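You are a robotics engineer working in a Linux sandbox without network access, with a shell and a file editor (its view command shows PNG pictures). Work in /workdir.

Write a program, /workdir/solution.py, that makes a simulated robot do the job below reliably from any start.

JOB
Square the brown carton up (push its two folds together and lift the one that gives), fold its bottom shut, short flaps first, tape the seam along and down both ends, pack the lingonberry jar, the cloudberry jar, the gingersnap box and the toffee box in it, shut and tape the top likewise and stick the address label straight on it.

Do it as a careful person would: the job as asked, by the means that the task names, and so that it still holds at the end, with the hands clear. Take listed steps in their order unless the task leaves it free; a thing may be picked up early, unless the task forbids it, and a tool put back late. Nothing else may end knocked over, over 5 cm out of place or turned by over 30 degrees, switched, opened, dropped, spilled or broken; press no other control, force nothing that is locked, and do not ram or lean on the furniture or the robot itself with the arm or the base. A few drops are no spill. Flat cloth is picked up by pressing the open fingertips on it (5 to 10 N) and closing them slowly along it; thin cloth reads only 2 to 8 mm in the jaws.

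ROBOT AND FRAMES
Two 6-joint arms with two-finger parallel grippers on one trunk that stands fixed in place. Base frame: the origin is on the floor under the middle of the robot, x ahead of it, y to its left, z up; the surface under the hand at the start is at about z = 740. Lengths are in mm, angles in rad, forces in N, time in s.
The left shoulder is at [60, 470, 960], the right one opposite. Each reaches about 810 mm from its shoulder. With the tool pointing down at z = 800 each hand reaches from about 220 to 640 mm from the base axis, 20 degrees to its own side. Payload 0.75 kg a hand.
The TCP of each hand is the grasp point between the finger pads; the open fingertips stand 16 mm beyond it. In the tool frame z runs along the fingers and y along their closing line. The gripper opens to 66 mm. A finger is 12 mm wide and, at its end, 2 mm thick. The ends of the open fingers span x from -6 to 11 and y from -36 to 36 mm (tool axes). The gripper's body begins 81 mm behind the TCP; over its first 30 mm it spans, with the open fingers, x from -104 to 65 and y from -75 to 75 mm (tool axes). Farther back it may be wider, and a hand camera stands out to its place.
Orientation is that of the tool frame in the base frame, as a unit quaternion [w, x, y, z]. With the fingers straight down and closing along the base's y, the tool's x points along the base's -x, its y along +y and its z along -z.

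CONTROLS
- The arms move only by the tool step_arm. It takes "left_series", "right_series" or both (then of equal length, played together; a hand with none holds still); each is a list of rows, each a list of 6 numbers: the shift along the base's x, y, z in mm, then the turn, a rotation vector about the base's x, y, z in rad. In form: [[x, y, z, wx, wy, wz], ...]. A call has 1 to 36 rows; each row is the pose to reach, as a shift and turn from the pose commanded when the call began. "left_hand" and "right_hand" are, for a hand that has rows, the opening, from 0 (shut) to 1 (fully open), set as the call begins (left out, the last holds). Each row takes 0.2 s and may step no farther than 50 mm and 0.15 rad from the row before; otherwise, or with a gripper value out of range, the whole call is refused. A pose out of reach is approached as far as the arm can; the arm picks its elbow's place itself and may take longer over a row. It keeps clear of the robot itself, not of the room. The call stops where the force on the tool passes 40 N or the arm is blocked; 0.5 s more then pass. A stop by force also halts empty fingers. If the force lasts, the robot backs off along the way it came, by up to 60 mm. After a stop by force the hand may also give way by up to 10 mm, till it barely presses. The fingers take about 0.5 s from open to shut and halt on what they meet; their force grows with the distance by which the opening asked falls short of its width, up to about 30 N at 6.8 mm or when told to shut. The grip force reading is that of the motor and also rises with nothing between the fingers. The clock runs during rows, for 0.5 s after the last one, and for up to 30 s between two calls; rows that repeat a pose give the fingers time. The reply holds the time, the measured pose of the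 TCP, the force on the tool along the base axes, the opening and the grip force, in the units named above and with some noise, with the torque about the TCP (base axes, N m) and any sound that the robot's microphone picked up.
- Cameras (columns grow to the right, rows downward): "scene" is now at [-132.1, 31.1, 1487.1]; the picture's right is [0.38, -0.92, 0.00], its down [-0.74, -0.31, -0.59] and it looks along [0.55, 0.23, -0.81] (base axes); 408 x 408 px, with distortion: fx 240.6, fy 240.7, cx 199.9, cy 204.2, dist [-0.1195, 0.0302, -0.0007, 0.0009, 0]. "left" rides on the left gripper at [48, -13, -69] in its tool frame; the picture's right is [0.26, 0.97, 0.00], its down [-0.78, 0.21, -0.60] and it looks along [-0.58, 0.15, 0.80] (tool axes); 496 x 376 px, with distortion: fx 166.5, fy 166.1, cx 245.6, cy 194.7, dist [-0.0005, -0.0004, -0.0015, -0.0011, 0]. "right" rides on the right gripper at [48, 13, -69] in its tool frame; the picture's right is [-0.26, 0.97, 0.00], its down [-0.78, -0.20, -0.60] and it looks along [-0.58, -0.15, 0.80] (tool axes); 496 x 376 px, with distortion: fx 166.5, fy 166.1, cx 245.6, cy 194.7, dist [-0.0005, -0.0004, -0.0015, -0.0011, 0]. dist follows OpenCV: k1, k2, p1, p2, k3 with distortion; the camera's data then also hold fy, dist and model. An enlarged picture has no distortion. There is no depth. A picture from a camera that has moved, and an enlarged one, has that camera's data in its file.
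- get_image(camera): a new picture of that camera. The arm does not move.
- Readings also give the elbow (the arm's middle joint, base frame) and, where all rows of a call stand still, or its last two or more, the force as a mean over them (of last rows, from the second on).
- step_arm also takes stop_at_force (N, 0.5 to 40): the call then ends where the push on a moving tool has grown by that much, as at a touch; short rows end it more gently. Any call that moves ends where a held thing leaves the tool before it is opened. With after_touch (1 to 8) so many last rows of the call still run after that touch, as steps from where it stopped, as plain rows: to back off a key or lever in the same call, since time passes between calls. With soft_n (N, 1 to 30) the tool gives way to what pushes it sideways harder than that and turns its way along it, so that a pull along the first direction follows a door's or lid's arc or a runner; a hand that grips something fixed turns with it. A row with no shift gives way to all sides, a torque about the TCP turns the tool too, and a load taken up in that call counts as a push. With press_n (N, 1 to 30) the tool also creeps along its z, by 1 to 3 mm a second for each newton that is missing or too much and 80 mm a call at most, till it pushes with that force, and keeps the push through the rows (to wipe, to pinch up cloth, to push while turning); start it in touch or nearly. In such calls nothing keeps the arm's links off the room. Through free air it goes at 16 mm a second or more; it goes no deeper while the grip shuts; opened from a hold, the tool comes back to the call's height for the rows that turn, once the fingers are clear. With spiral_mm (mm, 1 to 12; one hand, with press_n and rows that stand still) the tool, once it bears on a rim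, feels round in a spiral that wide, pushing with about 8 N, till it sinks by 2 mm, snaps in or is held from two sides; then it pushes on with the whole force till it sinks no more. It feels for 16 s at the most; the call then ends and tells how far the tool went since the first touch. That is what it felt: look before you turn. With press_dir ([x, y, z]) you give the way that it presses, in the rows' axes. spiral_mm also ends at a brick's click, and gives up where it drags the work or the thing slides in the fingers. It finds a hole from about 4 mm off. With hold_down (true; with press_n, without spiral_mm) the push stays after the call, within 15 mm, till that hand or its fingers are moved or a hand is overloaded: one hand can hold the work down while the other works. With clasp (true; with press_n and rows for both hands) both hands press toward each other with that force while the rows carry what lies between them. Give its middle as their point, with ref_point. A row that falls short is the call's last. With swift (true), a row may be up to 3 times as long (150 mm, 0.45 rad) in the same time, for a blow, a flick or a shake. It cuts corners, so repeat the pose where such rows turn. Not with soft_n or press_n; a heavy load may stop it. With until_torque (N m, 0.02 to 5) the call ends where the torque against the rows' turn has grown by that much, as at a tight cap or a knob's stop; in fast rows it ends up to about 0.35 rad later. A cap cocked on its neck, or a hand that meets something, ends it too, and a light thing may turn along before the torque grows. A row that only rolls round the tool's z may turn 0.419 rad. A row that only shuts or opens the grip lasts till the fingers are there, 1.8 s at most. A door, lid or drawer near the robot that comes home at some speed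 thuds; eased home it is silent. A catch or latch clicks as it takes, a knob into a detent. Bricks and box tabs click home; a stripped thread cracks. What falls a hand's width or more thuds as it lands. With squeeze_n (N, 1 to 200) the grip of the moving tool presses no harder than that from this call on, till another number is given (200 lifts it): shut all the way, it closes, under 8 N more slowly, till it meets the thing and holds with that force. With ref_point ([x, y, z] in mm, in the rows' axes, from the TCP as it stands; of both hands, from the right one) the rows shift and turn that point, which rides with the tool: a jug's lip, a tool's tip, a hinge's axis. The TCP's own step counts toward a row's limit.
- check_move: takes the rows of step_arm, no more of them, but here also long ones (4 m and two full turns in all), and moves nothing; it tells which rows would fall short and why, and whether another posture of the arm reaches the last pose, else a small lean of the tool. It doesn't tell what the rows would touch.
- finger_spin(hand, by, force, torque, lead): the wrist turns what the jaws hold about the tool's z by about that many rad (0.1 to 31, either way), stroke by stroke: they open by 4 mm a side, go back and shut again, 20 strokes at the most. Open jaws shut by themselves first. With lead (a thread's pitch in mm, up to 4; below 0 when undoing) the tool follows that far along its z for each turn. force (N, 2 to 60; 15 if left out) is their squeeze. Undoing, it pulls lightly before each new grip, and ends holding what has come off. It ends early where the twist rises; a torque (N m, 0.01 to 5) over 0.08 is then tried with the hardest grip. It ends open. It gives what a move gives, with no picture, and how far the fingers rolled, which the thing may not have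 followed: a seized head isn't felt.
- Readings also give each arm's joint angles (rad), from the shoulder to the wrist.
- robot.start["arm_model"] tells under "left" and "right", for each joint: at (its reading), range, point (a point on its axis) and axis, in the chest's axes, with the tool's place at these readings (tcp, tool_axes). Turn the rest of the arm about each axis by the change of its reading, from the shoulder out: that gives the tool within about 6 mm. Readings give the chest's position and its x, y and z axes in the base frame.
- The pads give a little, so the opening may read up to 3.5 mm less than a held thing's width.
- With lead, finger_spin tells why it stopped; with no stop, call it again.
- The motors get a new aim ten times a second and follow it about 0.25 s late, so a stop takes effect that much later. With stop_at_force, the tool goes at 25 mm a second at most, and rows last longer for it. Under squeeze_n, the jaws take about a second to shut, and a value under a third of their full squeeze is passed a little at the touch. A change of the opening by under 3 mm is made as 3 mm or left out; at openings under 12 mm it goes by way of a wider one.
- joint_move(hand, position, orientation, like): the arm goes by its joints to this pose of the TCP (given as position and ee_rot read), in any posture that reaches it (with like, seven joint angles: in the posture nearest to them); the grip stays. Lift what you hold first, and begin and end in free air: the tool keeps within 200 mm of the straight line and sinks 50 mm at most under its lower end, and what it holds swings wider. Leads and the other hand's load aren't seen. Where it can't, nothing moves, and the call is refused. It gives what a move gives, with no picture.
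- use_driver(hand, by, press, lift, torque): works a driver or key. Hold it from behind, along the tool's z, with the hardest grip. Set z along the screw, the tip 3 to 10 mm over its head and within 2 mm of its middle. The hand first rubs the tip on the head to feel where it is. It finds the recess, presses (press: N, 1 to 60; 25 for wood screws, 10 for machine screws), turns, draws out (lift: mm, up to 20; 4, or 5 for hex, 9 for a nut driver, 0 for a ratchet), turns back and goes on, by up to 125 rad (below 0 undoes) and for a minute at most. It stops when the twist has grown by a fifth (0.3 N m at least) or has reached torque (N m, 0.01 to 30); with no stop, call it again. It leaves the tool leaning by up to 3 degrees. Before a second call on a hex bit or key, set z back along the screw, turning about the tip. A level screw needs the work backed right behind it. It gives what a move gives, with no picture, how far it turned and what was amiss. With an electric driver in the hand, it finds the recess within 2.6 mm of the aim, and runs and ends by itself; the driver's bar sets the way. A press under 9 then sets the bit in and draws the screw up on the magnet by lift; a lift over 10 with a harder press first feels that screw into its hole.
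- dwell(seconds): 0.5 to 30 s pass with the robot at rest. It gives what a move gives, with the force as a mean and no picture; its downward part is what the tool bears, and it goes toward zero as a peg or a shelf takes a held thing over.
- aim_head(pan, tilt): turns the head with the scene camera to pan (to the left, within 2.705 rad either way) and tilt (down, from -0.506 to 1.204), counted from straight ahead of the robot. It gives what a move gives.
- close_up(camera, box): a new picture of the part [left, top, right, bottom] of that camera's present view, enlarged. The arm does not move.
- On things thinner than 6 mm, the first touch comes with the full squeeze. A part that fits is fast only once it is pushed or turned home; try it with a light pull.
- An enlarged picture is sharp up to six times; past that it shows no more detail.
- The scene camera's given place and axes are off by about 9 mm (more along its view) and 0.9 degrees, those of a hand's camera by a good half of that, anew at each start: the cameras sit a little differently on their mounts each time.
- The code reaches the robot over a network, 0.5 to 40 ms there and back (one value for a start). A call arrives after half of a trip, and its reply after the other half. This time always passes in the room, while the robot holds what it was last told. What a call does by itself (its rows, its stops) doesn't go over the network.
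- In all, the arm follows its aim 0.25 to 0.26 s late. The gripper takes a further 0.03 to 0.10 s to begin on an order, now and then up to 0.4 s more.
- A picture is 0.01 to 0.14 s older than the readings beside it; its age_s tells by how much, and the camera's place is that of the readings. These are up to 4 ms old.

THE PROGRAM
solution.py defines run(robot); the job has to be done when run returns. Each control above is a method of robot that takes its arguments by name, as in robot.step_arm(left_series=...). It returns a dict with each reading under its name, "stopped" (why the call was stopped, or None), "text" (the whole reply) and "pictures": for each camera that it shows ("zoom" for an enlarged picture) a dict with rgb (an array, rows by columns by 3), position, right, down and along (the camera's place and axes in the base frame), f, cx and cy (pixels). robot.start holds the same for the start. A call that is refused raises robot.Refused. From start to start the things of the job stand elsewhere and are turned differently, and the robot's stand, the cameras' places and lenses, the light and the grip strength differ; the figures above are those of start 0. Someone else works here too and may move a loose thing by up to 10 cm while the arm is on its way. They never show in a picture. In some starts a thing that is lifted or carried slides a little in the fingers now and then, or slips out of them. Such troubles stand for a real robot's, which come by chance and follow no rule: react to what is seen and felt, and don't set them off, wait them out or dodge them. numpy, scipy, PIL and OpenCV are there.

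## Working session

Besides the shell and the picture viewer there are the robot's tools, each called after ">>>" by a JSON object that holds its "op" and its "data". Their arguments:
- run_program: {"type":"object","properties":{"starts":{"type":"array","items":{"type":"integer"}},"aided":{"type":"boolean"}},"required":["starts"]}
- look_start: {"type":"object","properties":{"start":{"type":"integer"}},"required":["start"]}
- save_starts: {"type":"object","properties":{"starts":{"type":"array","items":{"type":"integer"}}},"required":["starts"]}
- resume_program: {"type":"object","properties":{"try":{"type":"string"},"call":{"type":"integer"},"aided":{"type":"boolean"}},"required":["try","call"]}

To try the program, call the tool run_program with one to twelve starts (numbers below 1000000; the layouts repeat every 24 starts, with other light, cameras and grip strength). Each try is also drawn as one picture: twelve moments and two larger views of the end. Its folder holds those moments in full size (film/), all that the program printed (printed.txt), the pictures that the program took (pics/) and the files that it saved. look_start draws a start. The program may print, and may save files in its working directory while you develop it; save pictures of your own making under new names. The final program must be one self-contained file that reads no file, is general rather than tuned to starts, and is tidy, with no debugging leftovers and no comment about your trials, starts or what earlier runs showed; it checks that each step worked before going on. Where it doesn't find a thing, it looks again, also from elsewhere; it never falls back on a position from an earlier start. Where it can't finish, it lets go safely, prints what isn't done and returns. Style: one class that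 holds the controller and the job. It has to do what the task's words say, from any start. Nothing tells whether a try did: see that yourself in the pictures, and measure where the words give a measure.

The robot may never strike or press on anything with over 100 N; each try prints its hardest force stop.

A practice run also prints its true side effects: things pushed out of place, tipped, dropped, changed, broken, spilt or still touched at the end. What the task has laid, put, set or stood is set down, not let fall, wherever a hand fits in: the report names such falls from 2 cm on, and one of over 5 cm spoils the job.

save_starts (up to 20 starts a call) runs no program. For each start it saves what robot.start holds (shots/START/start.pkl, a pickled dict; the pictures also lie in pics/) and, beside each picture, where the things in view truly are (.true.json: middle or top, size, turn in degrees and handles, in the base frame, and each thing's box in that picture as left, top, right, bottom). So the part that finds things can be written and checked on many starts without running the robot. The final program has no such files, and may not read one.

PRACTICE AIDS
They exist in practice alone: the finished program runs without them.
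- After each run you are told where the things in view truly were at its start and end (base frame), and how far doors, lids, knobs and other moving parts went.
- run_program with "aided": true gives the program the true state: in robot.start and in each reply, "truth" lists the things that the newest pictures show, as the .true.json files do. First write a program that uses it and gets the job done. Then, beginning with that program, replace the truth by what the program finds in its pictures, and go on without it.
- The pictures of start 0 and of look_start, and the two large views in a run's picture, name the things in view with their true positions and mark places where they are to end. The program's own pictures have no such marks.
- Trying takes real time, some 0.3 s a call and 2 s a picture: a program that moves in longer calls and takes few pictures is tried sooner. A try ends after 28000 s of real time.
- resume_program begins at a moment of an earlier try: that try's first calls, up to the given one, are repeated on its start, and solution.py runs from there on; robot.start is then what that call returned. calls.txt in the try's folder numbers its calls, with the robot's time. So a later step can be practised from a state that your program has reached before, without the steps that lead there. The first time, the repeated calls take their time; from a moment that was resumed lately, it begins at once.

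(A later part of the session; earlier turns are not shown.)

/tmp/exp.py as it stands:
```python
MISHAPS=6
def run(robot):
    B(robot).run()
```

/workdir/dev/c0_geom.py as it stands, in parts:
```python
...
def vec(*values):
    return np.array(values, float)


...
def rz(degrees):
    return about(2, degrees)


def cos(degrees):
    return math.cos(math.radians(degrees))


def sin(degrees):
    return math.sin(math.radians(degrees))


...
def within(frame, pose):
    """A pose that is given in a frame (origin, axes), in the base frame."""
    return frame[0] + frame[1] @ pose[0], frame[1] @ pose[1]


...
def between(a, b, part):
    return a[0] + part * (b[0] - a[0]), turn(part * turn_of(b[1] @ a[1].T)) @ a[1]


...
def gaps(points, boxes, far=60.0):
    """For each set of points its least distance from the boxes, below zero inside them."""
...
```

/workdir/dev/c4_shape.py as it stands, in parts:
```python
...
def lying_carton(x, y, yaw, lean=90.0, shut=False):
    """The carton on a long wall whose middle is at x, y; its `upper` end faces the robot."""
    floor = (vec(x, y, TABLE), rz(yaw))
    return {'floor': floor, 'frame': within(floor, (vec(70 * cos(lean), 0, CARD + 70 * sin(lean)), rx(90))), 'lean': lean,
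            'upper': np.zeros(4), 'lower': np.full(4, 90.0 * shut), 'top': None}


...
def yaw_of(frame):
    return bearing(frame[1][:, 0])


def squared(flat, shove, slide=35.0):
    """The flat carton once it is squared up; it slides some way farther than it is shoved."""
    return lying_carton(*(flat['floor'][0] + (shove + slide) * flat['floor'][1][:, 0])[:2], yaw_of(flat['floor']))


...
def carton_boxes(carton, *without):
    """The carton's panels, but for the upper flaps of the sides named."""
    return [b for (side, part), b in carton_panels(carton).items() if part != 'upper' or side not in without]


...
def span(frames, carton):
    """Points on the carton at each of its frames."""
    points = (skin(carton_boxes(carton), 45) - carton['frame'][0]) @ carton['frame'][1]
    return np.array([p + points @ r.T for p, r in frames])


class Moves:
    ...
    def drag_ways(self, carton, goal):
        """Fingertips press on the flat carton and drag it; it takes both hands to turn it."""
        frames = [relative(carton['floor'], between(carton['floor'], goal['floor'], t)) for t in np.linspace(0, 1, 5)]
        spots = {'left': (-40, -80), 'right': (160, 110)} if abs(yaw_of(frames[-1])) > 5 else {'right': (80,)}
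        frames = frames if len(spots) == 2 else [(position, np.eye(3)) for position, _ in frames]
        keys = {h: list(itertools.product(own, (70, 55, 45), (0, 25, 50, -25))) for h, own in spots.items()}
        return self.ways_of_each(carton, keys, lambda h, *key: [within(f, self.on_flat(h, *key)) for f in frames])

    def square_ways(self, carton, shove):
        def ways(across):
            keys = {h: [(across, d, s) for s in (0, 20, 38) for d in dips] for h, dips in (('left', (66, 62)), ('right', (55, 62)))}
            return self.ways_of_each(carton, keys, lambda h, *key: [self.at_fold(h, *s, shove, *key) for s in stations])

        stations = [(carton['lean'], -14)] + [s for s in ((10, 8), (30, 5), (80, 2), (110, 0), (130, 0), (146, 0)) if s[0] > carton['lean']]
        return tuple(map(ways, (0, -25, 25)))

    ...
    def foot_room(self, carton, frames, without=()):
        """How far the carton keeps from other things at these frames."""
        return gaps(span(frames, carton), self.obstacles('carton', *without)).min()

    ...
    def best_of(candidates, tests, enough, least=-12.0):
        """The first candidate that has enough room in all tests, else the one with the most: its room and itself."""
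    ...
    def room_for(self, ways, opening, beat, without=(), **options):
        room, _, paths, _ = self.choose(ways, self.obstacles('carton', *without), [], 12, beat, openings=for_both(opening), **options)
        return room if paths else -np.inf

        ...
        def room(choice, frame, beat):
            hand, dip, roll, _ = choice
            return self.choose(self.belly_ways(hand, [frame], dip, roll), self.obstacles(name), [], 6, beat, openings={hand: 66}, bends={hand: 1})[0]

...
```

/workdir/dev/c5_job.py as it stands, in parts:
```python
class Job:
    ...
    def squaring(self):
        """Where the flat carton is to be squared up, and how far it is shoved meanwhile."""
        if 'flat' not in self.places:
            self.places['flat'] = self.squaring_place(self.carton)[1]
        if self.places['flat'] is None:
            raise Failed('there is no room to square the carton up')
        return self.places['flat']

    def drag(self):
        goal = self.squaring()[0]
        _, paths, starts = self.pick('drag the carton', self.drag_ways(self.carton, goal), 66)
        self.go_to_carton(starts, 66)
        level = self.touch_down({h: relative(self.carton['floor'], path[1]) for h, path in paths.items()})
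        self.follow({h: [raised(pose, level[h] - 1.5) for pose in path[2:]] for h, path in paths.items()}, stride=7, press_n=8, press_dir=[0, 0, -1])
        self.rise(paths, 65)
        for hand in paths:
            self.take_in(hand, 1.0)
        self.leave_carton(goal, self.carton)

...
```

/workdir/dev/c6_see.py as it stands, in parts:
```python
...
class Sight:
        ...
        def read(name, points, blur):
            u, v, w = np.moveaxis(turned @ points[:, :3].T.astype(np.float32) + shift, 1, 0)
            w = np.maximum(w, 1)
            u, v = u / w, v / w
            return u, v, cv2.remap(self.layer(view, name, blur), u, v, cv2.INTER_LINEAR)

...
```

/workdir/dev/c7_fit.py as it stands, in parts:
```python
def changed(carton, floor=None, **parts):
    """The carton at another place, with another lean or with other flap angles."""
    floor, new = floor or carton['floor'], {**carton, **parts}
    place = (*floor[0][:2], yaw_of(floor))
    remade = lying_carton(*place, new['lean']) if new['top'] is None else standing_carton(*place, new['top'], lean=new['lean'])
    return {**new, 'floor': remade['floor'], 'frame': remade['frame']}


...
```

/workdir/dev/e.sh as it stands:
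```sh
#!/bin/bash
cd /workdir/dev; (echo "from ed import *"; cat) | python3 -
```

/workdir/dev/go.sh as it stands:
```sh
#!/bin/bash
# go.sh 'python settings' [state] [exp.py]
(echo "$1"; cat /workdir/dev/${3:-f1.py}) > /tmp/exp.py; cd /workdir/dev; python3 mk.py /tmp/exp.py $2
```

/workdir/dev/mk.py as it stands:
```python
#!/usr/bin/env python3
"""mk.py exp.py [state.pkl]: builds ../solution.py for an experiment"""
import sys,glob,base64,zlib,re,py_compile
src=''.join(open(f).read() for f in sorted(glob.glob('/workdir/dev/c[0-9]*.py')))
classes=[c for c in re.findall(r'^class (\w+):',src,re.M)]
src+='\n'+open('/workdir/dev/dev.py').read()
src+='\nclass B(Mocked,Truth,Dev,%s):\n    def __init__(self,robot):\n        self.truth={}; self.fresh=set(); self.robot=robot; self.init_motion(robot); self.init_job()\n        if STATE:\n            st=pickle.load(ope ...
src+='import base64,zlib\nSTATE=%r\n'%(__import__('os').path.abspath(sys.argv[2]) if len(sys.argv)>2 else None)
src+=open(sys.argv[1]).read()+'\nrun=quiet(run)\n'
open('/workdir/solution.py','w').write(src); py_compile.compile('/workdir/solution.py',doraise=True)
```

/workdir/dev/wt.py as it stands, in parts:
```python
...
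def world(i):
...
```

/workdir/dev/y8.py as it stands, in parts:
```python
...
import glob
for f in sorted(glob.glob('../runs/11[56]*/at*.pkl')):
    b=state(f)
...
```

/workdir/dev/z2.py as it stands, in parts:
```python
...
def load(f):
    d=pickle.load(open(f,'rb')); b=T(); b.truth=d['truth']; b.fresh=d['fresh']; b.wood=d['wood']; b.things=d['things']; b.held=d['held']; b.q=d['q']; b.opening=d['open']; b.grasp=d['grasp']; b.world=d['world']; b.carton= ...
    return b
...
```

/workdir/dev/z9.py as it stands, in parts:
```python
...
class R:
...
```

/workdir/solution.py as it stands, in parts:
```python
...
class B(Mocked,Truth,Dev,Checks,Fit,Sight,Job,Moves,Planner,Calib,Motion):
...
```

View /workdir/pics/m.png

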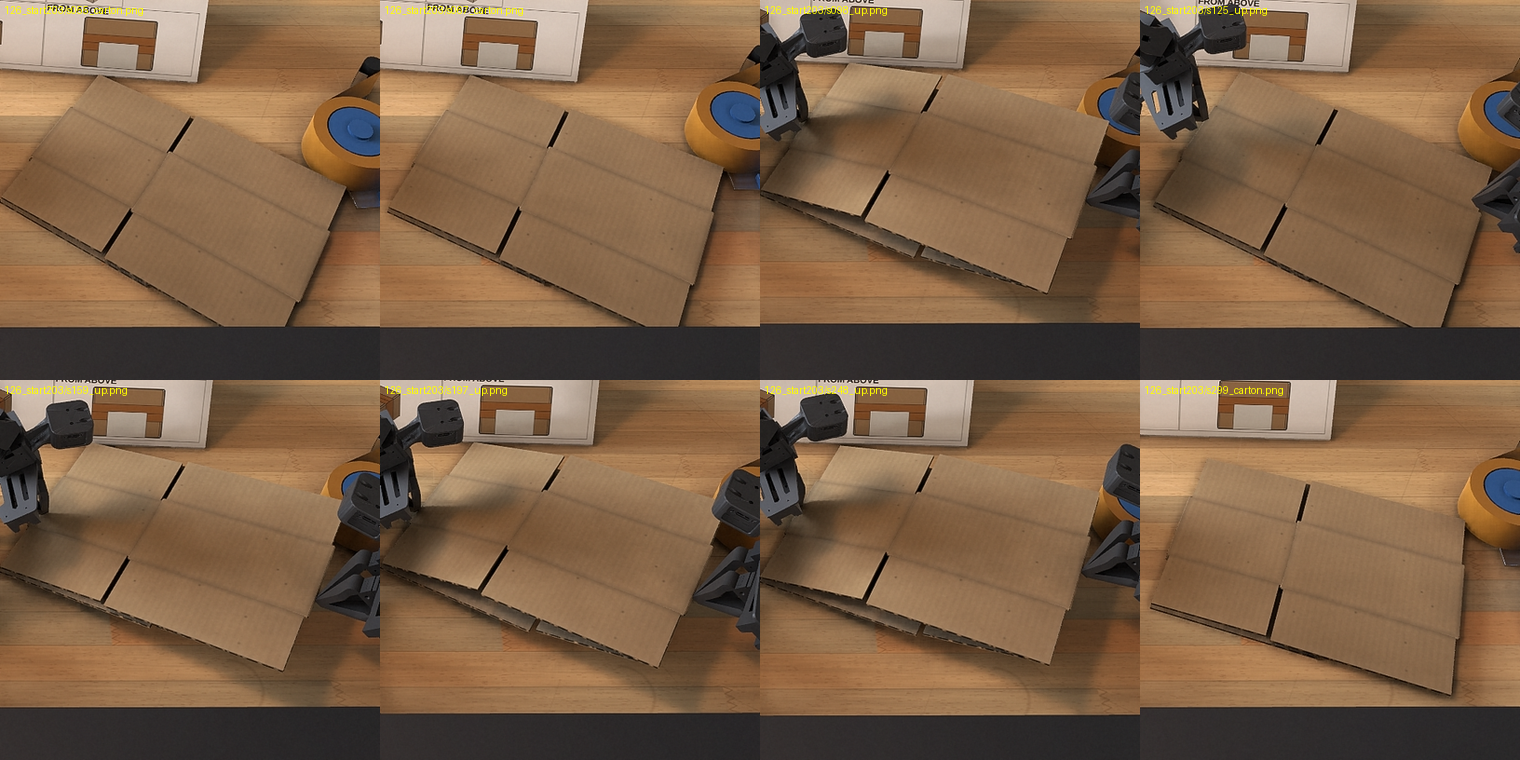

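```bash
cd /workdir/dev; grep -n "def squaring_place" -A36 c4_shape.py; grep -n "def at_fold" -A14 c4_shape.py; grep -n "def best_of" -A22 c*.py | cut -d- -f3-; python3 - <<'E'
import pickle,glob,numpy as np
np.set_printoptions(precision=0,suppress=True)
D='/workdir/runs/126_start203/'
for f in sorted(glob.glob(D+'d*_carton.pkl')+glob.glob(D+'d*_up.pkl')+glob.glob(D+'d*_confirm.pkl')):
    d=pickle.load(open(f,'rb')); g=d['truth'].get('blue tape gun'); print(f[-16:], g and (g['centre'],g['yaw']), 'blue tape gun' in d['fresh'], d['things']['gun'][0])
s=pickle.load(open(D+'at055.pkl','rb')); p=s['places']['flat']; print(p[0]['floor'],p[1])
E
```

```text
492:    def squaring_place(self, flat):
493-        """Where there is room to square the flat carton up, best also to stand it up, and how far to shove it."""
494-        x, y = within(flat['floor'], (vec(70, 0, 0), np.eye(3)))[0][:2]
495-        yaw = yaw_of(flat['floor'])
496-        moves = sorted(itertools.product(range(310, 491, 20), range(-160, 161, 20), {-90, -80, -70, -100, yaw}),
497-                       key=lambda m: math.hypot(m[0] - 440, m[1], 2 * (m[2] - yaw), 2 * (m[2] + 80)))
498-        places = [lying_carton(u - 70 * cos(w), y + v - 70 * sin(w), w, flat['lean']) for u, v, w in moves]
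499-        least = min(self.foot_room(flat, [flat['frame']]) - 1, 8)
500-        places = [flat] + [c for c in places if self.foot_room(flat, [between(flat['frame'], c['frame'], t) for t in (0.3, 0.6, 1)]) >= least]
501-        tests = [lambda c, b: self.room_for(self.square_ways(*c), 0, b),
502-                 lambda c, b: np.inf if c[0] is flat else self.room_for(self.drag_ways(flat, c[0]), 66, b),
503-                 lambda c, b: self.foot_room(squared(*c), [squared(*c, 25)['frame']]),
504-                 lambda c, b: self.standing_place(squared(*c, 60), BOTTOM_UP, b)[0],
505-                 lambda c, b: self.standing_place(squared(*c, 15), BOTTOM_UP, b)[0]]
506-        best = self.best_of(((c, shove) for c in places if c['floor'][0][0] > 400 for shove in (45, 0, 80)), tests, 7, 4)
507-        if best[1] is None:
508-            tests[-2:] = [lambda c, b: max(place(squared(*c), BOTTOM_UP, b)[0] for place in (self.standing_place, self.turning_place))]
509-            best = self.best_of(((c, shove) for c in places for shove in (45, 0, 80)), tests, 6, -8)
510-        return best
511-
512-    def lying_place(self, carton, beat=-12.0):
513-        """Where the carton, its bottom taped, can be rolled over and then stood up."""
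514-        y = carton['floor'][0][1]
515-        places = (lying_carton(u, y + v, w, shut=True) for w in (-70, -85) for v in (-30, 0, -70) for u in (420, 400, 445, 380, 470))
516-        return self.best_of(places, [
517-            lambda c, b: self.foot_room(carton, carried(carton, (c['frame'][0], c['frame'][1] @ rx(180)), 16)[1:]) + 5,
518-            lambda c, b: self.rolling_room(carton, c, max(b, beat)),
519-            lambda c, b: self.standing_place(c, UPRIGHT, max(b, beat) - 3)[0] + 3], 10)
520-
521-    def working_place(self, top):
522-        """Where the hands have room to shut and tape the carton."""
523-        gone = ITEMS if top == UPRIGHT else ()
524-        free = self.obstacles('carton', 'gun', *gone)
525-        grips = {'left': 66, 'right': 22}
526-        shut = lambda c: {**c, 'upper': np.full(4, 90.0)}
527-        opened = lambda c: {**c, 'upper': SPLAYED * (top == UPRIGHT)}
528-        tests = [lambda c, b: self.foot_room(c, [c['frame']]) + 5,
131:    def at_fold(hand, lean, squeeze, shove, across, dip, skew):
132-        """The left fingertips stop the left fold, and the right ones push the right fold up along its arc, while both
133-        shove the carton to the right. Past square, it rocks up on its right lower edge between them."""
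134-        rock = np.interp(lean, (108, 150), (0, 34))
135-        along, out = (vec(cos(a), 0, sin(a)) for a in (lean - rock, lean - rock + 90))
136-        if hand == 'left':
137-            dip = np.interp(lean, (30, 80, 90, 112, 150), (dip, 42, 42, 37, 15))
138-            point = vec(min(0, 1.3 * squeeze) - np.interp(lean, (45, 88), (200, 202)), 0, 10.5 * cos(dip))
139-            if lean > 88:
140-                point = 200 * vec(-cos(rock), 0, sin(rock)) + 11 * along + 0.5 * out + 4 * UP
141-        else:
142-            dip, skew = np.interp(lean, (10, 30), (dip, 55)), np.interp(lean, (20, 80), (skew, 0))
143-            point = 140 * along + vec(-squeeze, 0, 2)
144-            if lean > 88:
145-                point = np.interp(lean, (115, 135), (140, 130)) * along + 3 * out + 4 * UP

        """The first candidate that has enough room in all tests, else the one with the most: its room and itself."""
        best = (least, None)
        for candidate in candidates:
            room = np.inf
            for test in tests:
                room = min(room, test(candidate, best[0] + 1))
                if room <= best[0] + 1.5:
                    break
            else:
                best = (room, candidate)
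                if room >= enough:
                    break
        return best

    def room_for(self, ways, opening, beat, without=(), **options):
        room, _, paths, _ = self.choose(ways, self.obstacles('carton', *without), [], 12, beat, openings=for_both(opening), **options)
        return room if paths else -np.inf

    def rolling_room(self, carton, goal, beat):
        return self.room_for(self.clasp_ways(carton, goal), CLASPING, beat, kink=0.4)

    def standing_place(self, lying, top, beat=-12.0):
d044_confirm.pkl ([379.9, -431.3, 769.0], np.float64(12.5)) True [ 375. -431.  769.]
/d055_carton.pkl ([403.0, -443.1, 769.0], np.float64(4.5)) True [ 375. -431.  769.]
d057_confirm.pkl ([403.0, -443.1, 769.0], np.float64(4.5)) False [ 375. -431.  769.]
/d067_carton.pkl ([428.1, -450.9, 769.0], np.float64(0.5)) True [ 375. -431.  769.]
d072_confirm.pkl ([428.1, -450.9, 769.0], np.float64(0.5)) True [ 375. -431.  769.]
t203/d098_up.pkl ([428.1, -450.9, 769.0], np.float64(0.5)) False [ 375. -431.  769.]
/d105_carton.pkl ([428.1, -450.9, 769.0], np.float64(0.5)) True [ 375. -431.  769.]
d110_confirm.pkl ([428.1, -450.9, 769.0], np.float64(0.5)) True [ 375. -431.  769.]
t203/d125_up.pkl ([428.1, -450.9, 769.0], np.float64(0.5)) False [ 375. -431.  769.]
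/d133_carton.pkl ([428.1, -450.9, 769.0], np.float64(0.5)) True [ 375. -431.  769.]
d138_confirm.pkl ([428.1, -450.9, 769.0], np.float64(0.5)) False [ 375. -431.  769.]
t203/d159_up.pkl ([428.1, -450.9, 769.0], np.float64(0.5)) False [ 375. -431.  769.]
/d167_carton.pkl ([428.1, -450.9, 769.0], np.float64(0.5)) True [ 375. -431.  769.]
d172_confirm.pkl ([428.1, -450.9, 769.0], np.float64(0.5)) False [ 375. -431.  769.]
t203/d197_up.pkl ([428.1, -450.9, 769.0], np.float64(0.5)) False [ 375. -431.  769.]
/d204_carton.pkl ([428.1, -450.9, 769.0], np.float64(0.5)) True [ 375. -431.  769.]
d206_confirm.pkl ([428.1, -450.9, 769.0], np.float64(0.5)) False [ 375. -431.  769.]
/d218_carton.pkl ([431.2, -461.9, 769.0], np.float64(-0.5)) True [ 375. -431.  769.]
d220_confirm.pkl ([431.2, -461.9, 769.0], np.float64(-0.5)) True [ 375. -431.  769.]
t203/d248_up.pkl ([431.2, -461.9, 769.0], np.float64(-0.5)) False [ 375. -431.  769.]
/d252_carton.pkl ([431.2, -461.9, 769.0], np.float64(-0.5)) True [ 375. -431.  769.]
d254_confirm.pkl ([431.2, -461.9, 769.0], np.float64(-0.5)) True [ 375. -431.  769.]
t203/d281_up.pkl ([431.2, -461.9, 769.0], np.float64(-0.5)) False [ 375. -431.  769.]
/d285_carton.pkl ([431.2, -461.9, 769.0], np.float64(-0.5)) True [ 375. -431.  769.]
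d287_confirm.pkl ([431.2, -461.9, 769.0], np.float64(-0.5)) True [ 375. -431.  769.]
/d299_carton.pkl ([433.2, -466.9, 769.0], np.float64(-2.5)) True [ 375. -431.  769.]
(array([ 417., -157.,  740.]), array([[-0.,  1.,  0.],
       [-1., -0.,  0.],
       [ 0.,  0.,  1.]])) 45
```

```bash
cd /workdir/dev; grep -n "def foot_room" -A14 c*.py | cut -d- -f3-; grep -n "def obstacles" -A8 c*.py | cut -d- -f3-; grep -n "def gaps" -A12 c*.py | cut -d- -f3-; cat z9.py | head -12 | cut -c1-220; cat mock.py | head -40 | cut -c1-200
```

```text
c4_shape.py:439:    def foot_room(self, carton, frames, without=()):
        """How far the carton keeps from other things at these frames."""
        return gaps(span(frames, carton), self.obstacles('carton', *without)).min()

    def carrying_room(self, carton, goal):
        """The room on the way to a goal; the carton needn't keep farther from anything than it is now."""
        frames = carried(carton, goal['frame'], 12)
        return min(self.foot_room(carton, frames[1:]) + max(5, 15 - self.foot_room(carton, frames[:1])), self.foot_room(goal, frames[-1:]) + 5)

    @staticmethod
    def best_of(candidates, tests, enough, least=-12.0):
        """The first candidate that has enough room in all tests, else the one with the most: its room and itself."""
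        best = (least, None)
        for candidate in candidates:
            room = np.inf
c3_plan.py:31:    def obstacles(self, *without):
        return self.BODY + [b for name, boxes in self.world.items() if name not in without for b in boxes]

    def clearance(self, hand, track, avoid, touch=None, opening=None, held=None):
        """The arm's least distance from the boxes and the table at each posture.
        With `touch`, the fingertips and what they hold may meet those boxes and the table."""
        elbow, wrist, upper, fore, _, axes = arm_frames(hand, np.asarray(track))
        ahead = np.cross(upper[..., 1], UP)
        fingers, tips = self.finger_points(self.opening[hand] if opening is None else opening)
c0_geom.py:231:def gaps(points, boxes, far=60.0):
    """For each set of points its least distance from the boxes, below zero inside them."""
    least = np.full(len(points), far)
    low, high = points.min(axis=1), points.max(axis=1)
    for middle, axes, half in boxes:
        extent = np.abs(axes) @ half + far
        near = ((low < middle + extent) & (high > middle - extent)).all(axis=1)
        if near.any():
            d = np.abs((points[near] - middle) @ axes) - half
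            outside = np.maximum(d, 0)
            distance = np.sqrt(np.einsum('ijk,ijk->ij', outside, outside))
            distance += np.minimum(np.maximum(np.maximum(d[..., 0], d[..., 1]), d[..., 2]), 0)
            least[near] = np.minimum(least[near], distance.min(axis=1))
"""offline calibration replay: z9.py RUNGLOB"""
import sys,glob,json,pickle,runpy,os,io,contextlib,time
import numpy as np, cv2
g=runpy.run_path('/workdir/solution.py'); globals().update({k:v for k,v in g.items() if not k.startswith('__')})
def pic(f):
    d=json.load(open(f[:-4]+'.json')); d={k:(np.array(v,float) if isinstance(v,list) and k!='dist' else v) for k,v in d.items()}; d['rgb']=cv2.imread(f)[...,::-1].copy(); return d
class R:
    Refused=KeyError
    start=pickle.load(open('/workdir/shots/0/start.pkl','rb'))
def replay(D):
    T=pickle.load(open(D+'/trace.pkl','rb')); T=[[t for t in T if t['n']<=int(l.split()[0])][-1] for l in open(D+'/calls.txt') if 'get_image' in l]
    F=sorted(f for f in glob.glob(D+'/pics/*.png') if not os.path.basename(f).startswith('000'))
#!/usr/bin/env python3
"""kinematic dry run of ../solution.py: mock.py START [state.pkl]"""
import sys,pickle,json,runpy,os,io,contextlib,traceback
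import numpy as np
from c0_geom import *
class Refused(Exception): pass
class Mock:
    Refused=Refused
    def __init__(s,i,st):
        s.start=pickle.load(open(f'/workdir/shots/{i}/start.pkl','rb')); th={}
        for c in('scene','left','right'):
            for t in json.load(open(f'/workdir/shots/{i}/pics/000_{c}.true.json'))['things']: th[t['name']]=t
        import glob
        for f in glob.glob(f'/workdir/runs/*_start{96+i}/survey.pkl')[:1]: th.update({t['name']:t for t in pickle.load(open(f,'rb'))['truth'].values()})
        if 'blue tape gun' not in th and i==8: th['blue tape gun']={'name':'blue tape gun','centre':[427,-540,769],'yaw':-9,'tilt':0,'foot_top_z':[0,0],'handles':[]}
        if st and st.get('truth'): th.update({t['name']:t for t in st['truth'].values()})
        s.start['truth']=list(th.values()); s.r=dict(s.start); s.pics=s.start['pictures']; s.t=0
        s.q={h:np.delete(np.array(s.r[h+'_joint angles']),2) for h in HANDS}
        if st and 'sent' in st:
            s.q=dict(st['sent']); s.start=s.rep()
    def rep(s):
        r=dict(s.r); r['time_s']=s.t; r['text']='heard: rip'
        for h in HANDS: r[h+'_joint angles']=list(np.insert(s.q[h],2,0)); r[h+'_position']=list(forward(h,s.q[h])[0])
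        for h in HANDS: r[h+'_ft_force']=[0,0,min(20,5*max(0,766-forward(h,s.q[h])[0][2]))]
        return r
    def step_arm(s,**k):
        n=0
        for h in HANDS:
            if h+'_hand' in k: s.r[h+'_gripper_width']=66*k[h+'_hand']
            if h+'_series' not in k: continue
            p,R=forward(h,s.q[h]); n=len(k[h+'_series']); last=np.zeros(3),np.eye(3)
            for row in k[h+'_series']:
                T=turn(row[3:]); assert np.linalg.norm(row[:3]-last[0])<=50 and np.linalg.norm(turn_of(T@last[1].T))<=.15,'row too long'
                last=np.array(row[:3]),T
                q=min([inverse(h,p+row[:3],T@R,bd)[0] for bd in(1,-1)],key=lambda q:np.abs(q-s.q[h]).sum())
                if (q<JOINT_RANGE[:,0]).any() or (q>JOINT_RANGE[:,1]).any() or np.linalg.norm(forward(h,q)[0]-p-row[:3])>1: q=None
                if q is None: print('MOCK unreachable',h,p+row[:3],file=sys.stderr)
                else: s.q[h]=q
        s.t+=.2*n+.5
        return s.rep()
```

```bash
cd /workdir/dev; sed -n 1,30p c3_plan.py; grep -n "^def span" -A8 c*.py | cut -d- -f3-; grep -n "^def between" -A5 c*.py | cut -d- -f3-; grep -n "def on_flat" -A5 c4_shape.py; ls ../runs | grep -E "start(11|35|59|83|107|131|155|179|203)$"; for r in $(ls -d ../runs/*_start{107,131,155,179} 2>/dev/null); do echo $r; grep -A1 "^== .* drag" $r/log.txt | grep carton | cut -c1-80; done
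```

```text
class Planner:
    BODY = [block((-300, -640, 0), (178, 640, 838))] + [block((-90, y - 110, 800), (147, y + 110, 1000)) for y in (-470, 470)]
    PALM = [block((-38, -76, -101), (19, 76, -76)), block((-115, -22, -141), (-38, 22, -95)),
            block((19, -30, -92), (65, 30, -72)), block((-32, -38, -137), (24, 38, -101)),
            block((-28, -30, -225), (28, 30, -137))]
    FOREARM = [block((-30, -32, -28), (290, 32, 28))]
    PALM_SKIN, FOREARM_SKIN = skin(PALM, 26), skin(FOREARM, 45)

    # -------------------------------------------------------------- planning

    @staticmethod
    def finger_points(opening):
        """Points on the fingers, and which of them belong to the tips."""
        points = []
        for z in (16, 4, -8, -21, -34, -48, -62, -76):
            low, high = np.interp(z, (-57, 16), (-27, -2)), np.interp(z, (-57, 16), (27, 11))
            for y in (opening / 2, min(76, opening / 2 + 3 + 0.466 * (16 - z))):
                points += [(x, s * y, z) for x in (low, high) for s in (1, -1)]
        points = np.array(points)
        return points, points[:, 2] > -25

    def arm_boxes(self, hand, q, opening=None, held=None):
        elbow, _, upper, fore, _, _ = arm_frames(hand, q)
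        half = (self.opening[hand] if opening is None else opening) / 2
        fingers = [block((-13, -half - 14, -10), (16, half + 14, 16)), block((-27, -half - 38, -76), (27, half + 38, -10))]
        return (placed(forward(hand, q), self.PALM + fingers + (self.held[hand] if held is None else held))
                + placed((elbow, fore), [block((-35, -35, -32), (300, 35, 32))])
                + placed((shoulder_of(hand), upper), [block((-35, -50, 0), (80, 50, 330))]))

c4_shape.py:120:def span(frames, carton):
    """Points on the carton at each of its frames."""
    points = (skin(carton_boxes(carton), 45) - carton['frame'][0]) @ carton['frame'][1]
    return np.array([p + points @ r.T for p, r in frames])


class Moves:
    # ------------------------------------------------- the hands at the carton
    # Poses are in the carton's floor frame: x along it to the right, y away from the robot, z up from the table.
c0_geom.py:124:def between(a, b, part):
    return a[0] + part * (b[0] - a[0]), turn(part * turn_of(b[1] @ a[1].T)) @ a[1]


def shoulder_of(hand):
    return vec(60, -470 * SIDE[hand], 960)
149:    def on_flat(hand, x, dip, skew):
150-        return reaching(vec(x, 0, np.interp(x, (-100, 40), (7, 12))), facing(hand, dip, skew), HEEL)
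151-
152-    @staticmethod
153-    def at_short_flap(hand, top, angle, skew):
154-        """The upper finger of the open hand on a short flap; the lower one stays outside the wall."""
047_start107
065_start131
117_start155
118_start179
126_start203
../runs/047_start107
../runs/065_start131
../runs/117_start155
55 114s carton 450 0.61 [ 413. -151.] -107 lean 2 [-6. -2.  5.  3.] | err [-1.  
68 134s carton 450 0.62 [ 420. -148.] -103 lean 2 [-7. -3.  4.  3.] | err [-0.  
../runs/118_start179
55 113s carton 450 0.58 [ 368. -150.] -102 lean 2 [-8.  3.  4.  3.] | err [-0.  
68 135s carton 450 0.61 [ 381. -139.] -85 lean 2 [-7. -3.  3.  2.] | err [-0.  3
82 158s carton 450 0.64 [ 387. -133.] -76 lean 2 [-10.  -6.   6.   4.] | err [1.
113 221s carton 450 0.65 [ 394. -125.] -81 lean 2 [-9. -4.  5.  3.] | err [-0.  grep: ../runs/047_start107/log.txt: No such file or directory
```

```bash
cd /workdir/dev; cat > z19.py <<'E'
import sys,glob,pickle,runpy,numpy as np,cv2,time
exec(open('z9.py').read().split("def replay")[0])
b=B(R()); b.__dict__.update(pickle.load(open(sys.argv[1],'rb'))); flat=b.carton
im=np.full((700,1100,3),255,np.uint8)
def px(p): return np.c_[500-p[:,1],750-p[:,0]].astype(np.int32)
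def draw(boxes,c):
    for m,a,h in boxes:
        P=np.array([m+a@(h*s) for s in itertools.product((1,-1),repeat=3)]); cv2.polylines(im,[cv2.convexHull(px(P))],True,c,1)
for k,v in b.world.items(): draw(v,(0,0,0) if k!='carton' else (255,0,0)); print(k,'%.0f'%gaps(span([flat['frame']],flat),v)[0],end='; ')
draw(b.BODY,(128,128,128)); print('body',gaps(span([flat['frame']],flat),b.BODY)); draw(carton_boxes(b.places['flat'][0]),(0,160,0))
cv2.imwrite('/workdir/pics/m.png',im)
E
python3 z19.py ../runs/126_start203/at042.pkl
```

```text
board 26; gap 60; carton -0; gun -1; label 60; leaflet 60; tub 60; gingersnap box 60; toffee box 48; lingonberry jar 60; cloudberry jar 60; body [-44.]
```

View /workdir/pics/m.png

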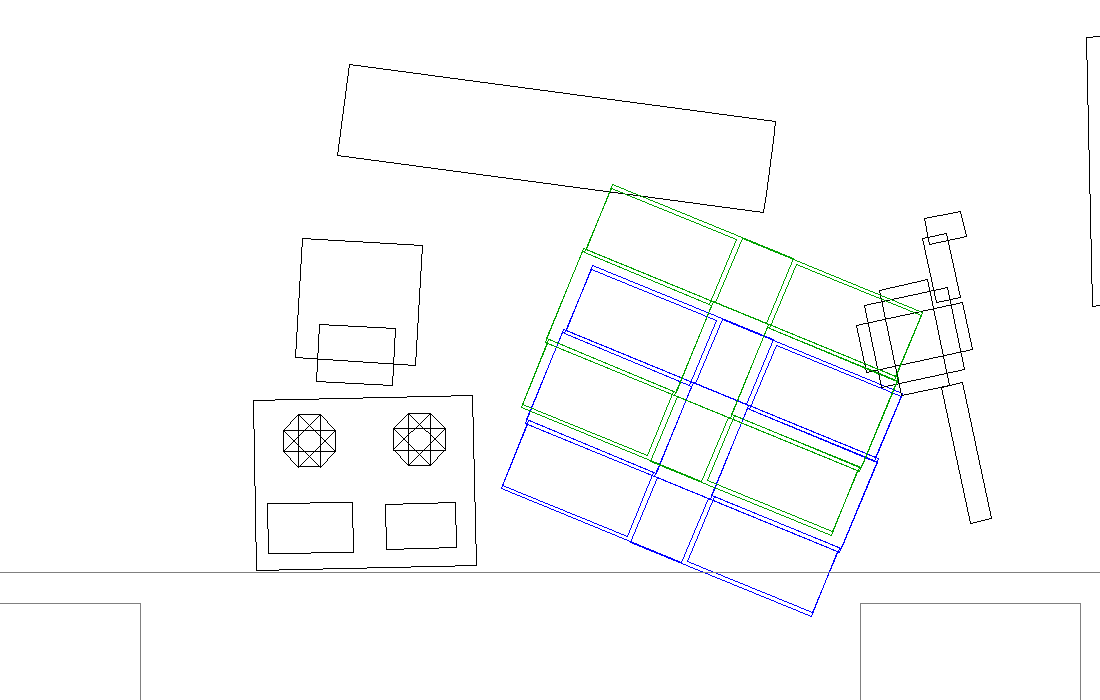

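```bash
cd /workdir/dev; cp c4_shape.py /tmp/c4_before.py; cp c5_job.py /tmp/c5_before.py; ./e.sh <<'EOF'
sub('c4_shape.py', """    def squaring_place(self, flat):
""", """    def slides_free(self, flat, goal):
        \"\"\"Whether the flat carton can be dragged straight to a goal; it needn't keep farther from anything than it is now.\"\"\"
        points = span([between(flat['frame'], goal['frame'], t) for t in np.linspace(0, 1, 6)], flat)
        rooms = (gaps(points, boxes) for name, boxes in {**self.world, 'carton': self.BODY}.items() if boxes)
        return all(room.min() >= min(room[0] - 2, 8) for room in rooms)

    def drag_legs(self, flat, goal, beat=-8.0):
        \"\"\"The room to drag the flat carton to a goal, and where it goes first: straight there, or round a corner.\"\"\"
        if self.slides_free(flat, goal):
            return self.room_for(self.drag_ways(flat, goal), 66, beat), goal
        moves = sorted(itertools.product((-20, 0, 20, 40), range(-75, 76, 15), (0, 8, -8, 16, -16)), key=lambda m: -abs(m[1]) + 3 * abs(m[2]))
        stops = (changed(flat, (flat['floor'][0] + vec(x, y, 0), flat['floor'][1] @ rz(yaw))) for x, y, yaw in moves)
        stops = itertools.islice((c for c in stops if self.slides_free(flat, c) and self.slides_free(c, goal)), 4)
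        return self.best_of(stops, [lambda c, b: self.room_for(self.drag_ways(flat, c), 66, b), lambda c, b: self.room_for(self.drag_ways(c, goal), 66, b)], 6, beat - 1.5)

    def squaring_place(self, flat):
""")
sub('c4_shape.py', """        least = min(self.foot_room(flat, [flat['frame']]) - 1, 8)
        places = [flat] + [c for c in places if self.foot_room(flat, [between(flat['frame'], c['frame'], t) for t in (0.3, 0.6, 1)]) >= least]
""", """        least = np.clip(self.foot_room(flat, [flat['frame']]) - 1, 3, 8)
        places = [flat] + sorted((c for c in places if self.foot_room(c, [c['frame']]) >= least), key=lambda c: not self.slides_free(flat, c))
""")
sub('c4_shape.py', """self.room_for(self.drag_ways(flat, c[0]), 66, b),
""", """self.drag_legs(flat, c[0], b)[0],
""")
sub('c5_job.py', """        goal = self.squaring()[0]
        _, paths""", """        goal = self.drag_legs(self.carton, self.squaring()[0])[1] or self.squaring()[0]
        _, paths""")
EOF
./go.sh 'MISHAPS=6'; cat >> z19.py <<'E'
t=time.time(); room,(goal,shove)=b.squaring_place(flat); print(room,goal['floor'][0],yaw_of(goal['floor']),shove,time.time()-t)
r,via=b.drag_legs(flat,goal); print(r,via['floor'][0],yaw_of(via['floor']),flat['floor'][0],yaw_of(flat['floor']))
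im[:]=255
for k,v in b.world.items(): draw(v,(0,0,0) if k!='carton' else (255,0,0))
draw(b.BODY,(128,128,128)); draw(carton_boxes(goal),(0,160,0)); draw(carton_boxes(via),(0,0,255))
cv2.imwrite('/workdir/pics/m.png',im)
E
timeout 560 python3 z19.py ../runs/126_start203/at042.pkl
```

```text
board 26; gap 60; carton -0; gun -1; label 60; leaflet 60; tub 60; gingersnap box 60; toffee box 48; lingonberry jar 60; cloudberry jar 60; body [-44.]Traceback (most recent call last):
  File "/workdir/dev/z19.py", line 12, in <module>
    t=time.time(); room,(goal,shove)=b.squaring_place(flat); print(room,goal['floor'][0],yaw_of(goal['floor']),shove,time.time()-t)
                        ^^^^^^^^^^^^
TypeError: cannot unpack non-iterable NoneType object
```

View /workdir/pics/m.png

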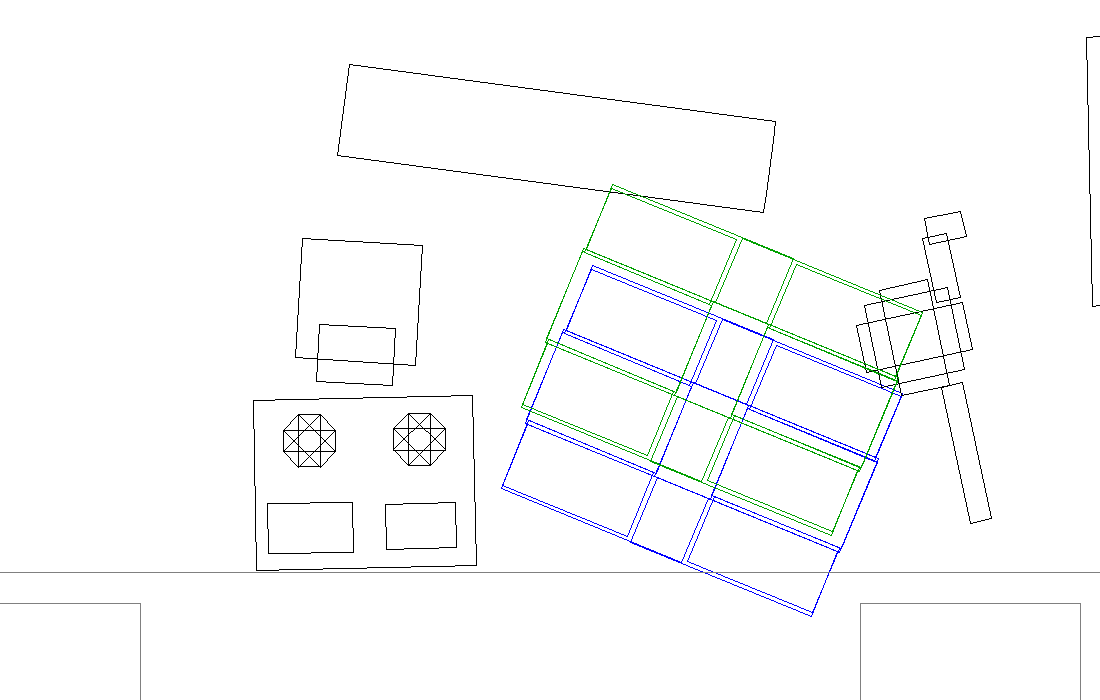

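```bash
cd /workdir/dev; cat > z20.py <<'E'
import sys,glob,pickle,runpy,numpy as np,cv2,time
exec(open('z9.py').read().split("def replay")[0])
b=B(R()); b.__dict__.update(pickle.load(open(sys.argv[1],'rb'))); flat=b.carton
x, y = within(flat['floor'], (vec(70, 0, 0), np.eye(3)))[0][:2]; yaw = yaw_of(flat['floor'])
print(x,y,yaw)
for u,v,w in itertools.product(range(310, 491, 20), range(-160, 161, 20), sorted({-90, -80, -70, -100, yaw})):
    c=lying_carton(u - 70 * cos(w), y + v - 70 * sin(w), w, flat['lean']); f=b.foot_room(c,[c['frame']])
    if f<0: continue
    sq=[b.room_for(b.square_ways(c,s),0,-10) for s in (45,0,80)]
    if max(sq)<-8: continue
    s=(45,0,80)[int(np.argmax(sq))]
    print(u,v,round(w),'foot %.0f'%f,np.round(sq),'free',b.slides_free(flat,c),'legs %.0f'%b.drag_legs(flat,c)[0],'sqfoot %.0f'%b.foot_room(squared(c,s), [squared(c,s, 25)['frame']]))
E
timeout 560 python3 z20.py ../runs/126_start203/at042.pkl
```

```text
309.0074599401087 -201.88607097768977 -112.29700000000001
330 20 -90 foot 9 [ -9. -inf  -8.] free False legs -10 sqfoot 32
330 20 -80 foot 4 [ -7. -inf  -5.] free False legs -10 sqfoot 22
330 40 -80 foot 4 [-inf -inf  -7.] free False legs -10 sqfoot 22
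350 20 -90 foot 9 [-inf -inf  -8.] free False legs -10 sqfoot 37
350 20 -80 foot 15 [ -5. -inf  -3.] free False legs -10 sqfoot 42
350 40 -80 foot 18 [-inf -inf  -6.] free False legs -10 sqfoot 42
350 40 -70 foot 1 [-inf -inf  -7.] free False legs -10 sqfoot 31
```

```bash
cd /workdir/dev; cat > z21.py <<'E'
import sys,glob,pickle,runpy,numpy as np,cv2,time
exec(open('z9.py').read().split("def replay")[0])
for D in sys.argv[1:]:
    b=B(R()); b.__dict__.update(pickle.load(open(sorted(glob.glob(D+'/at*.pkl'))[0],'rb'))); flat=b.carton; old=b.places.get('flat')
    start={k:round(gaps(span([flat['frame']],flat),v)[0]) for k,v in {**b.world,'carton':b.BODY}.items() if v}
    t=time.process_time(); room,p=b.squaring_place(flat); f=lambda c:'%s %.0f'%(c['floor'][0][:2].round(),yaw_of(c['floor']))
    s=int(D.split('start')[1]); out='%d L%d %s | from %s | old %s foot %.0f free %s | new '%(s,s%24,{k:v for k,v in start.items() if v<8},f(flat),f(old[0]),b.foot_room(old[0],[old[0]['frame']]),b.slides_free(flat,old[0]))
    if p: out+='%s room %.0f shove %d free %s'%(f(p[0]),room,p[1],b.slides_free(flat,p[0]))
    print(out,'%.0fs'%(time.process_time()-t),flush=True)
E
(timeout 1500 python3 z21.py ../runs/123_start* > /tmp/a.txt 2>&1 &) ; timeout 570 python3 z21.py ../runs/126_start* > /tmp/b.txt 2>&1; cat /tmp/a.txt /tmp/b.txt
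```

```text
180 L12 {'carton': -8} | from [306. -48.] -79 | old [418.  32.] -80 foot -6 free False | new [378.  32.] -80 room 10 shove 45 free True 18s
181 L13 {} | from [ 350. -204.] -83 | old [ 386. -207.] -70 foot 40 free True | new [ 386. -207.] -70 room 2 shove 45 free True 23s
182 L14 {} | from [413. -83.] -81 | old [458. -83.] -80 foot 27 free True | new [458. -83.] -80 room 9 shove 45 free True 4s
183 L15 {} | from [ 338. -143.] -83 | old [ 406. -127.] -70 foot 23 free True | new [ 406. -127.] -70 room 6 shove 45 free True 19s
184 L16 {'carton': -52} | from [ 346. -223.] -119 | old [ 406. -199.] -70 foot 2 free False | new [ 410. -214.] -90 room -1 shove 45 free True 28s
188 L20 {} | from [ 433. -168.] -75 | old [ 430. -166.] -90 foot 27 free True | new [ 430. -166.] -90 room 7 shove 45 free True 9s
190 L22 {} | from [ 389. -130.] -105 | old [ 430. -127.] -90 foot 48 free True | new [ 430. -127.] -90 room 10 shove 45 free True 2s
191 L23 {} | from [468. -68.] -73 | old [418. -46.] -80 foot 59 free True | new [418. -46.] -80 room 8 shove 45 free True 3s
193 L1 {} | from [ 373. -123.] -78 | old [438. -82.] -80 foot 8 free True | new [438. -82.] -80 room 8 shove 45 free True 3s
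194 L2 {} | from [420. -91.] -120 | old [ 442. -103.] -100 foot 27 free True | new [ 442. -103.] -100 room 8 shove 45 free True 2s
196 L4 {} | from [469.   3.] -96 | old [406.  -1.] -70 foot 39 free True | new [406.  -1.] -70 room 8 shove 45 free True 9s
200 L8 {} | from [ 445. -129.] -88 | old [ 430. -129.] -90 foot 49 free True | new [ 430. -129.] -90 room 9 shove 80 free True 2s
202 L10 {} | from [ 388. -222.] -63 | old [ 446. -199.] -70 foot 8 free True | new [ 446. -199.] -70 room 6 shove 45 free True 7s
203 L11 {'carton': -44, 'gun': -1} | from [ 336. -137.] -112 | old [ 417. -157.] -112 foot -10 free False | new  5s
209 L17 {'carton': -7} | from [ 315. -179.] -73 | old [ 389. -199.] -73 foot 22 free True | new [ 369. -179.] -73 room 7 shove 0 free True 38s
210 L18 {} | from [402.  -4.] -100 | old [430. -43.] -90 foot 20 free True | new [430. -43.] -90 room 9 shove 45 free True 6s
211 L19 {} | from [376.  23.] -79 | old [418.   3.] -80 foot 10 free True | new [418.   3.] -80 room 8 shove 45 free True 2s
213 L21 {} | from [ 482. -203.] -75 | old [ 418. -202.] -80 foot 24 free True | new [ 418. -202.] -80 room 7 shove 0 free True 13s
216 L0 {} | from [327. -19.] -90 | old [346. -23.] -70 foot 16 free True | new [346. -23.] -70 room 7 shove 45 free True 15s
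219 L3 {} | from [ 408. -109.] -109 | old [ 378. -126.] -80 foot 31 free True | new [ 378. -126.] -80 room 7 shove 0 free True 26s
221 L5 {} | from [ 438. -162.] -99 | old [ 438. -162.] -99 foot 33 free True | new [ 438. -162.] -99 room 11 shove 45 free True 2s
222 L6 {} | from [ 389. -154.] -80 | old [ 446. -157.] -70 foot 26 free True | new [ 446. -157.] -70 room 11 shove 45 free True 8s
223 L7 {'carton': 6} | from [ 354. -211.] -103 | old [ 406. -193.] -70 foot 49 free True | new [ 406. -193.] -70 room 6 shove 45 free True 22s
225 L9 {} | from [ 353. -172.] -91 | old [ 438. -153.] -80 foot 14 free True | new [ 438. -153.] -80 room 6 shove 45 free True 9s
```

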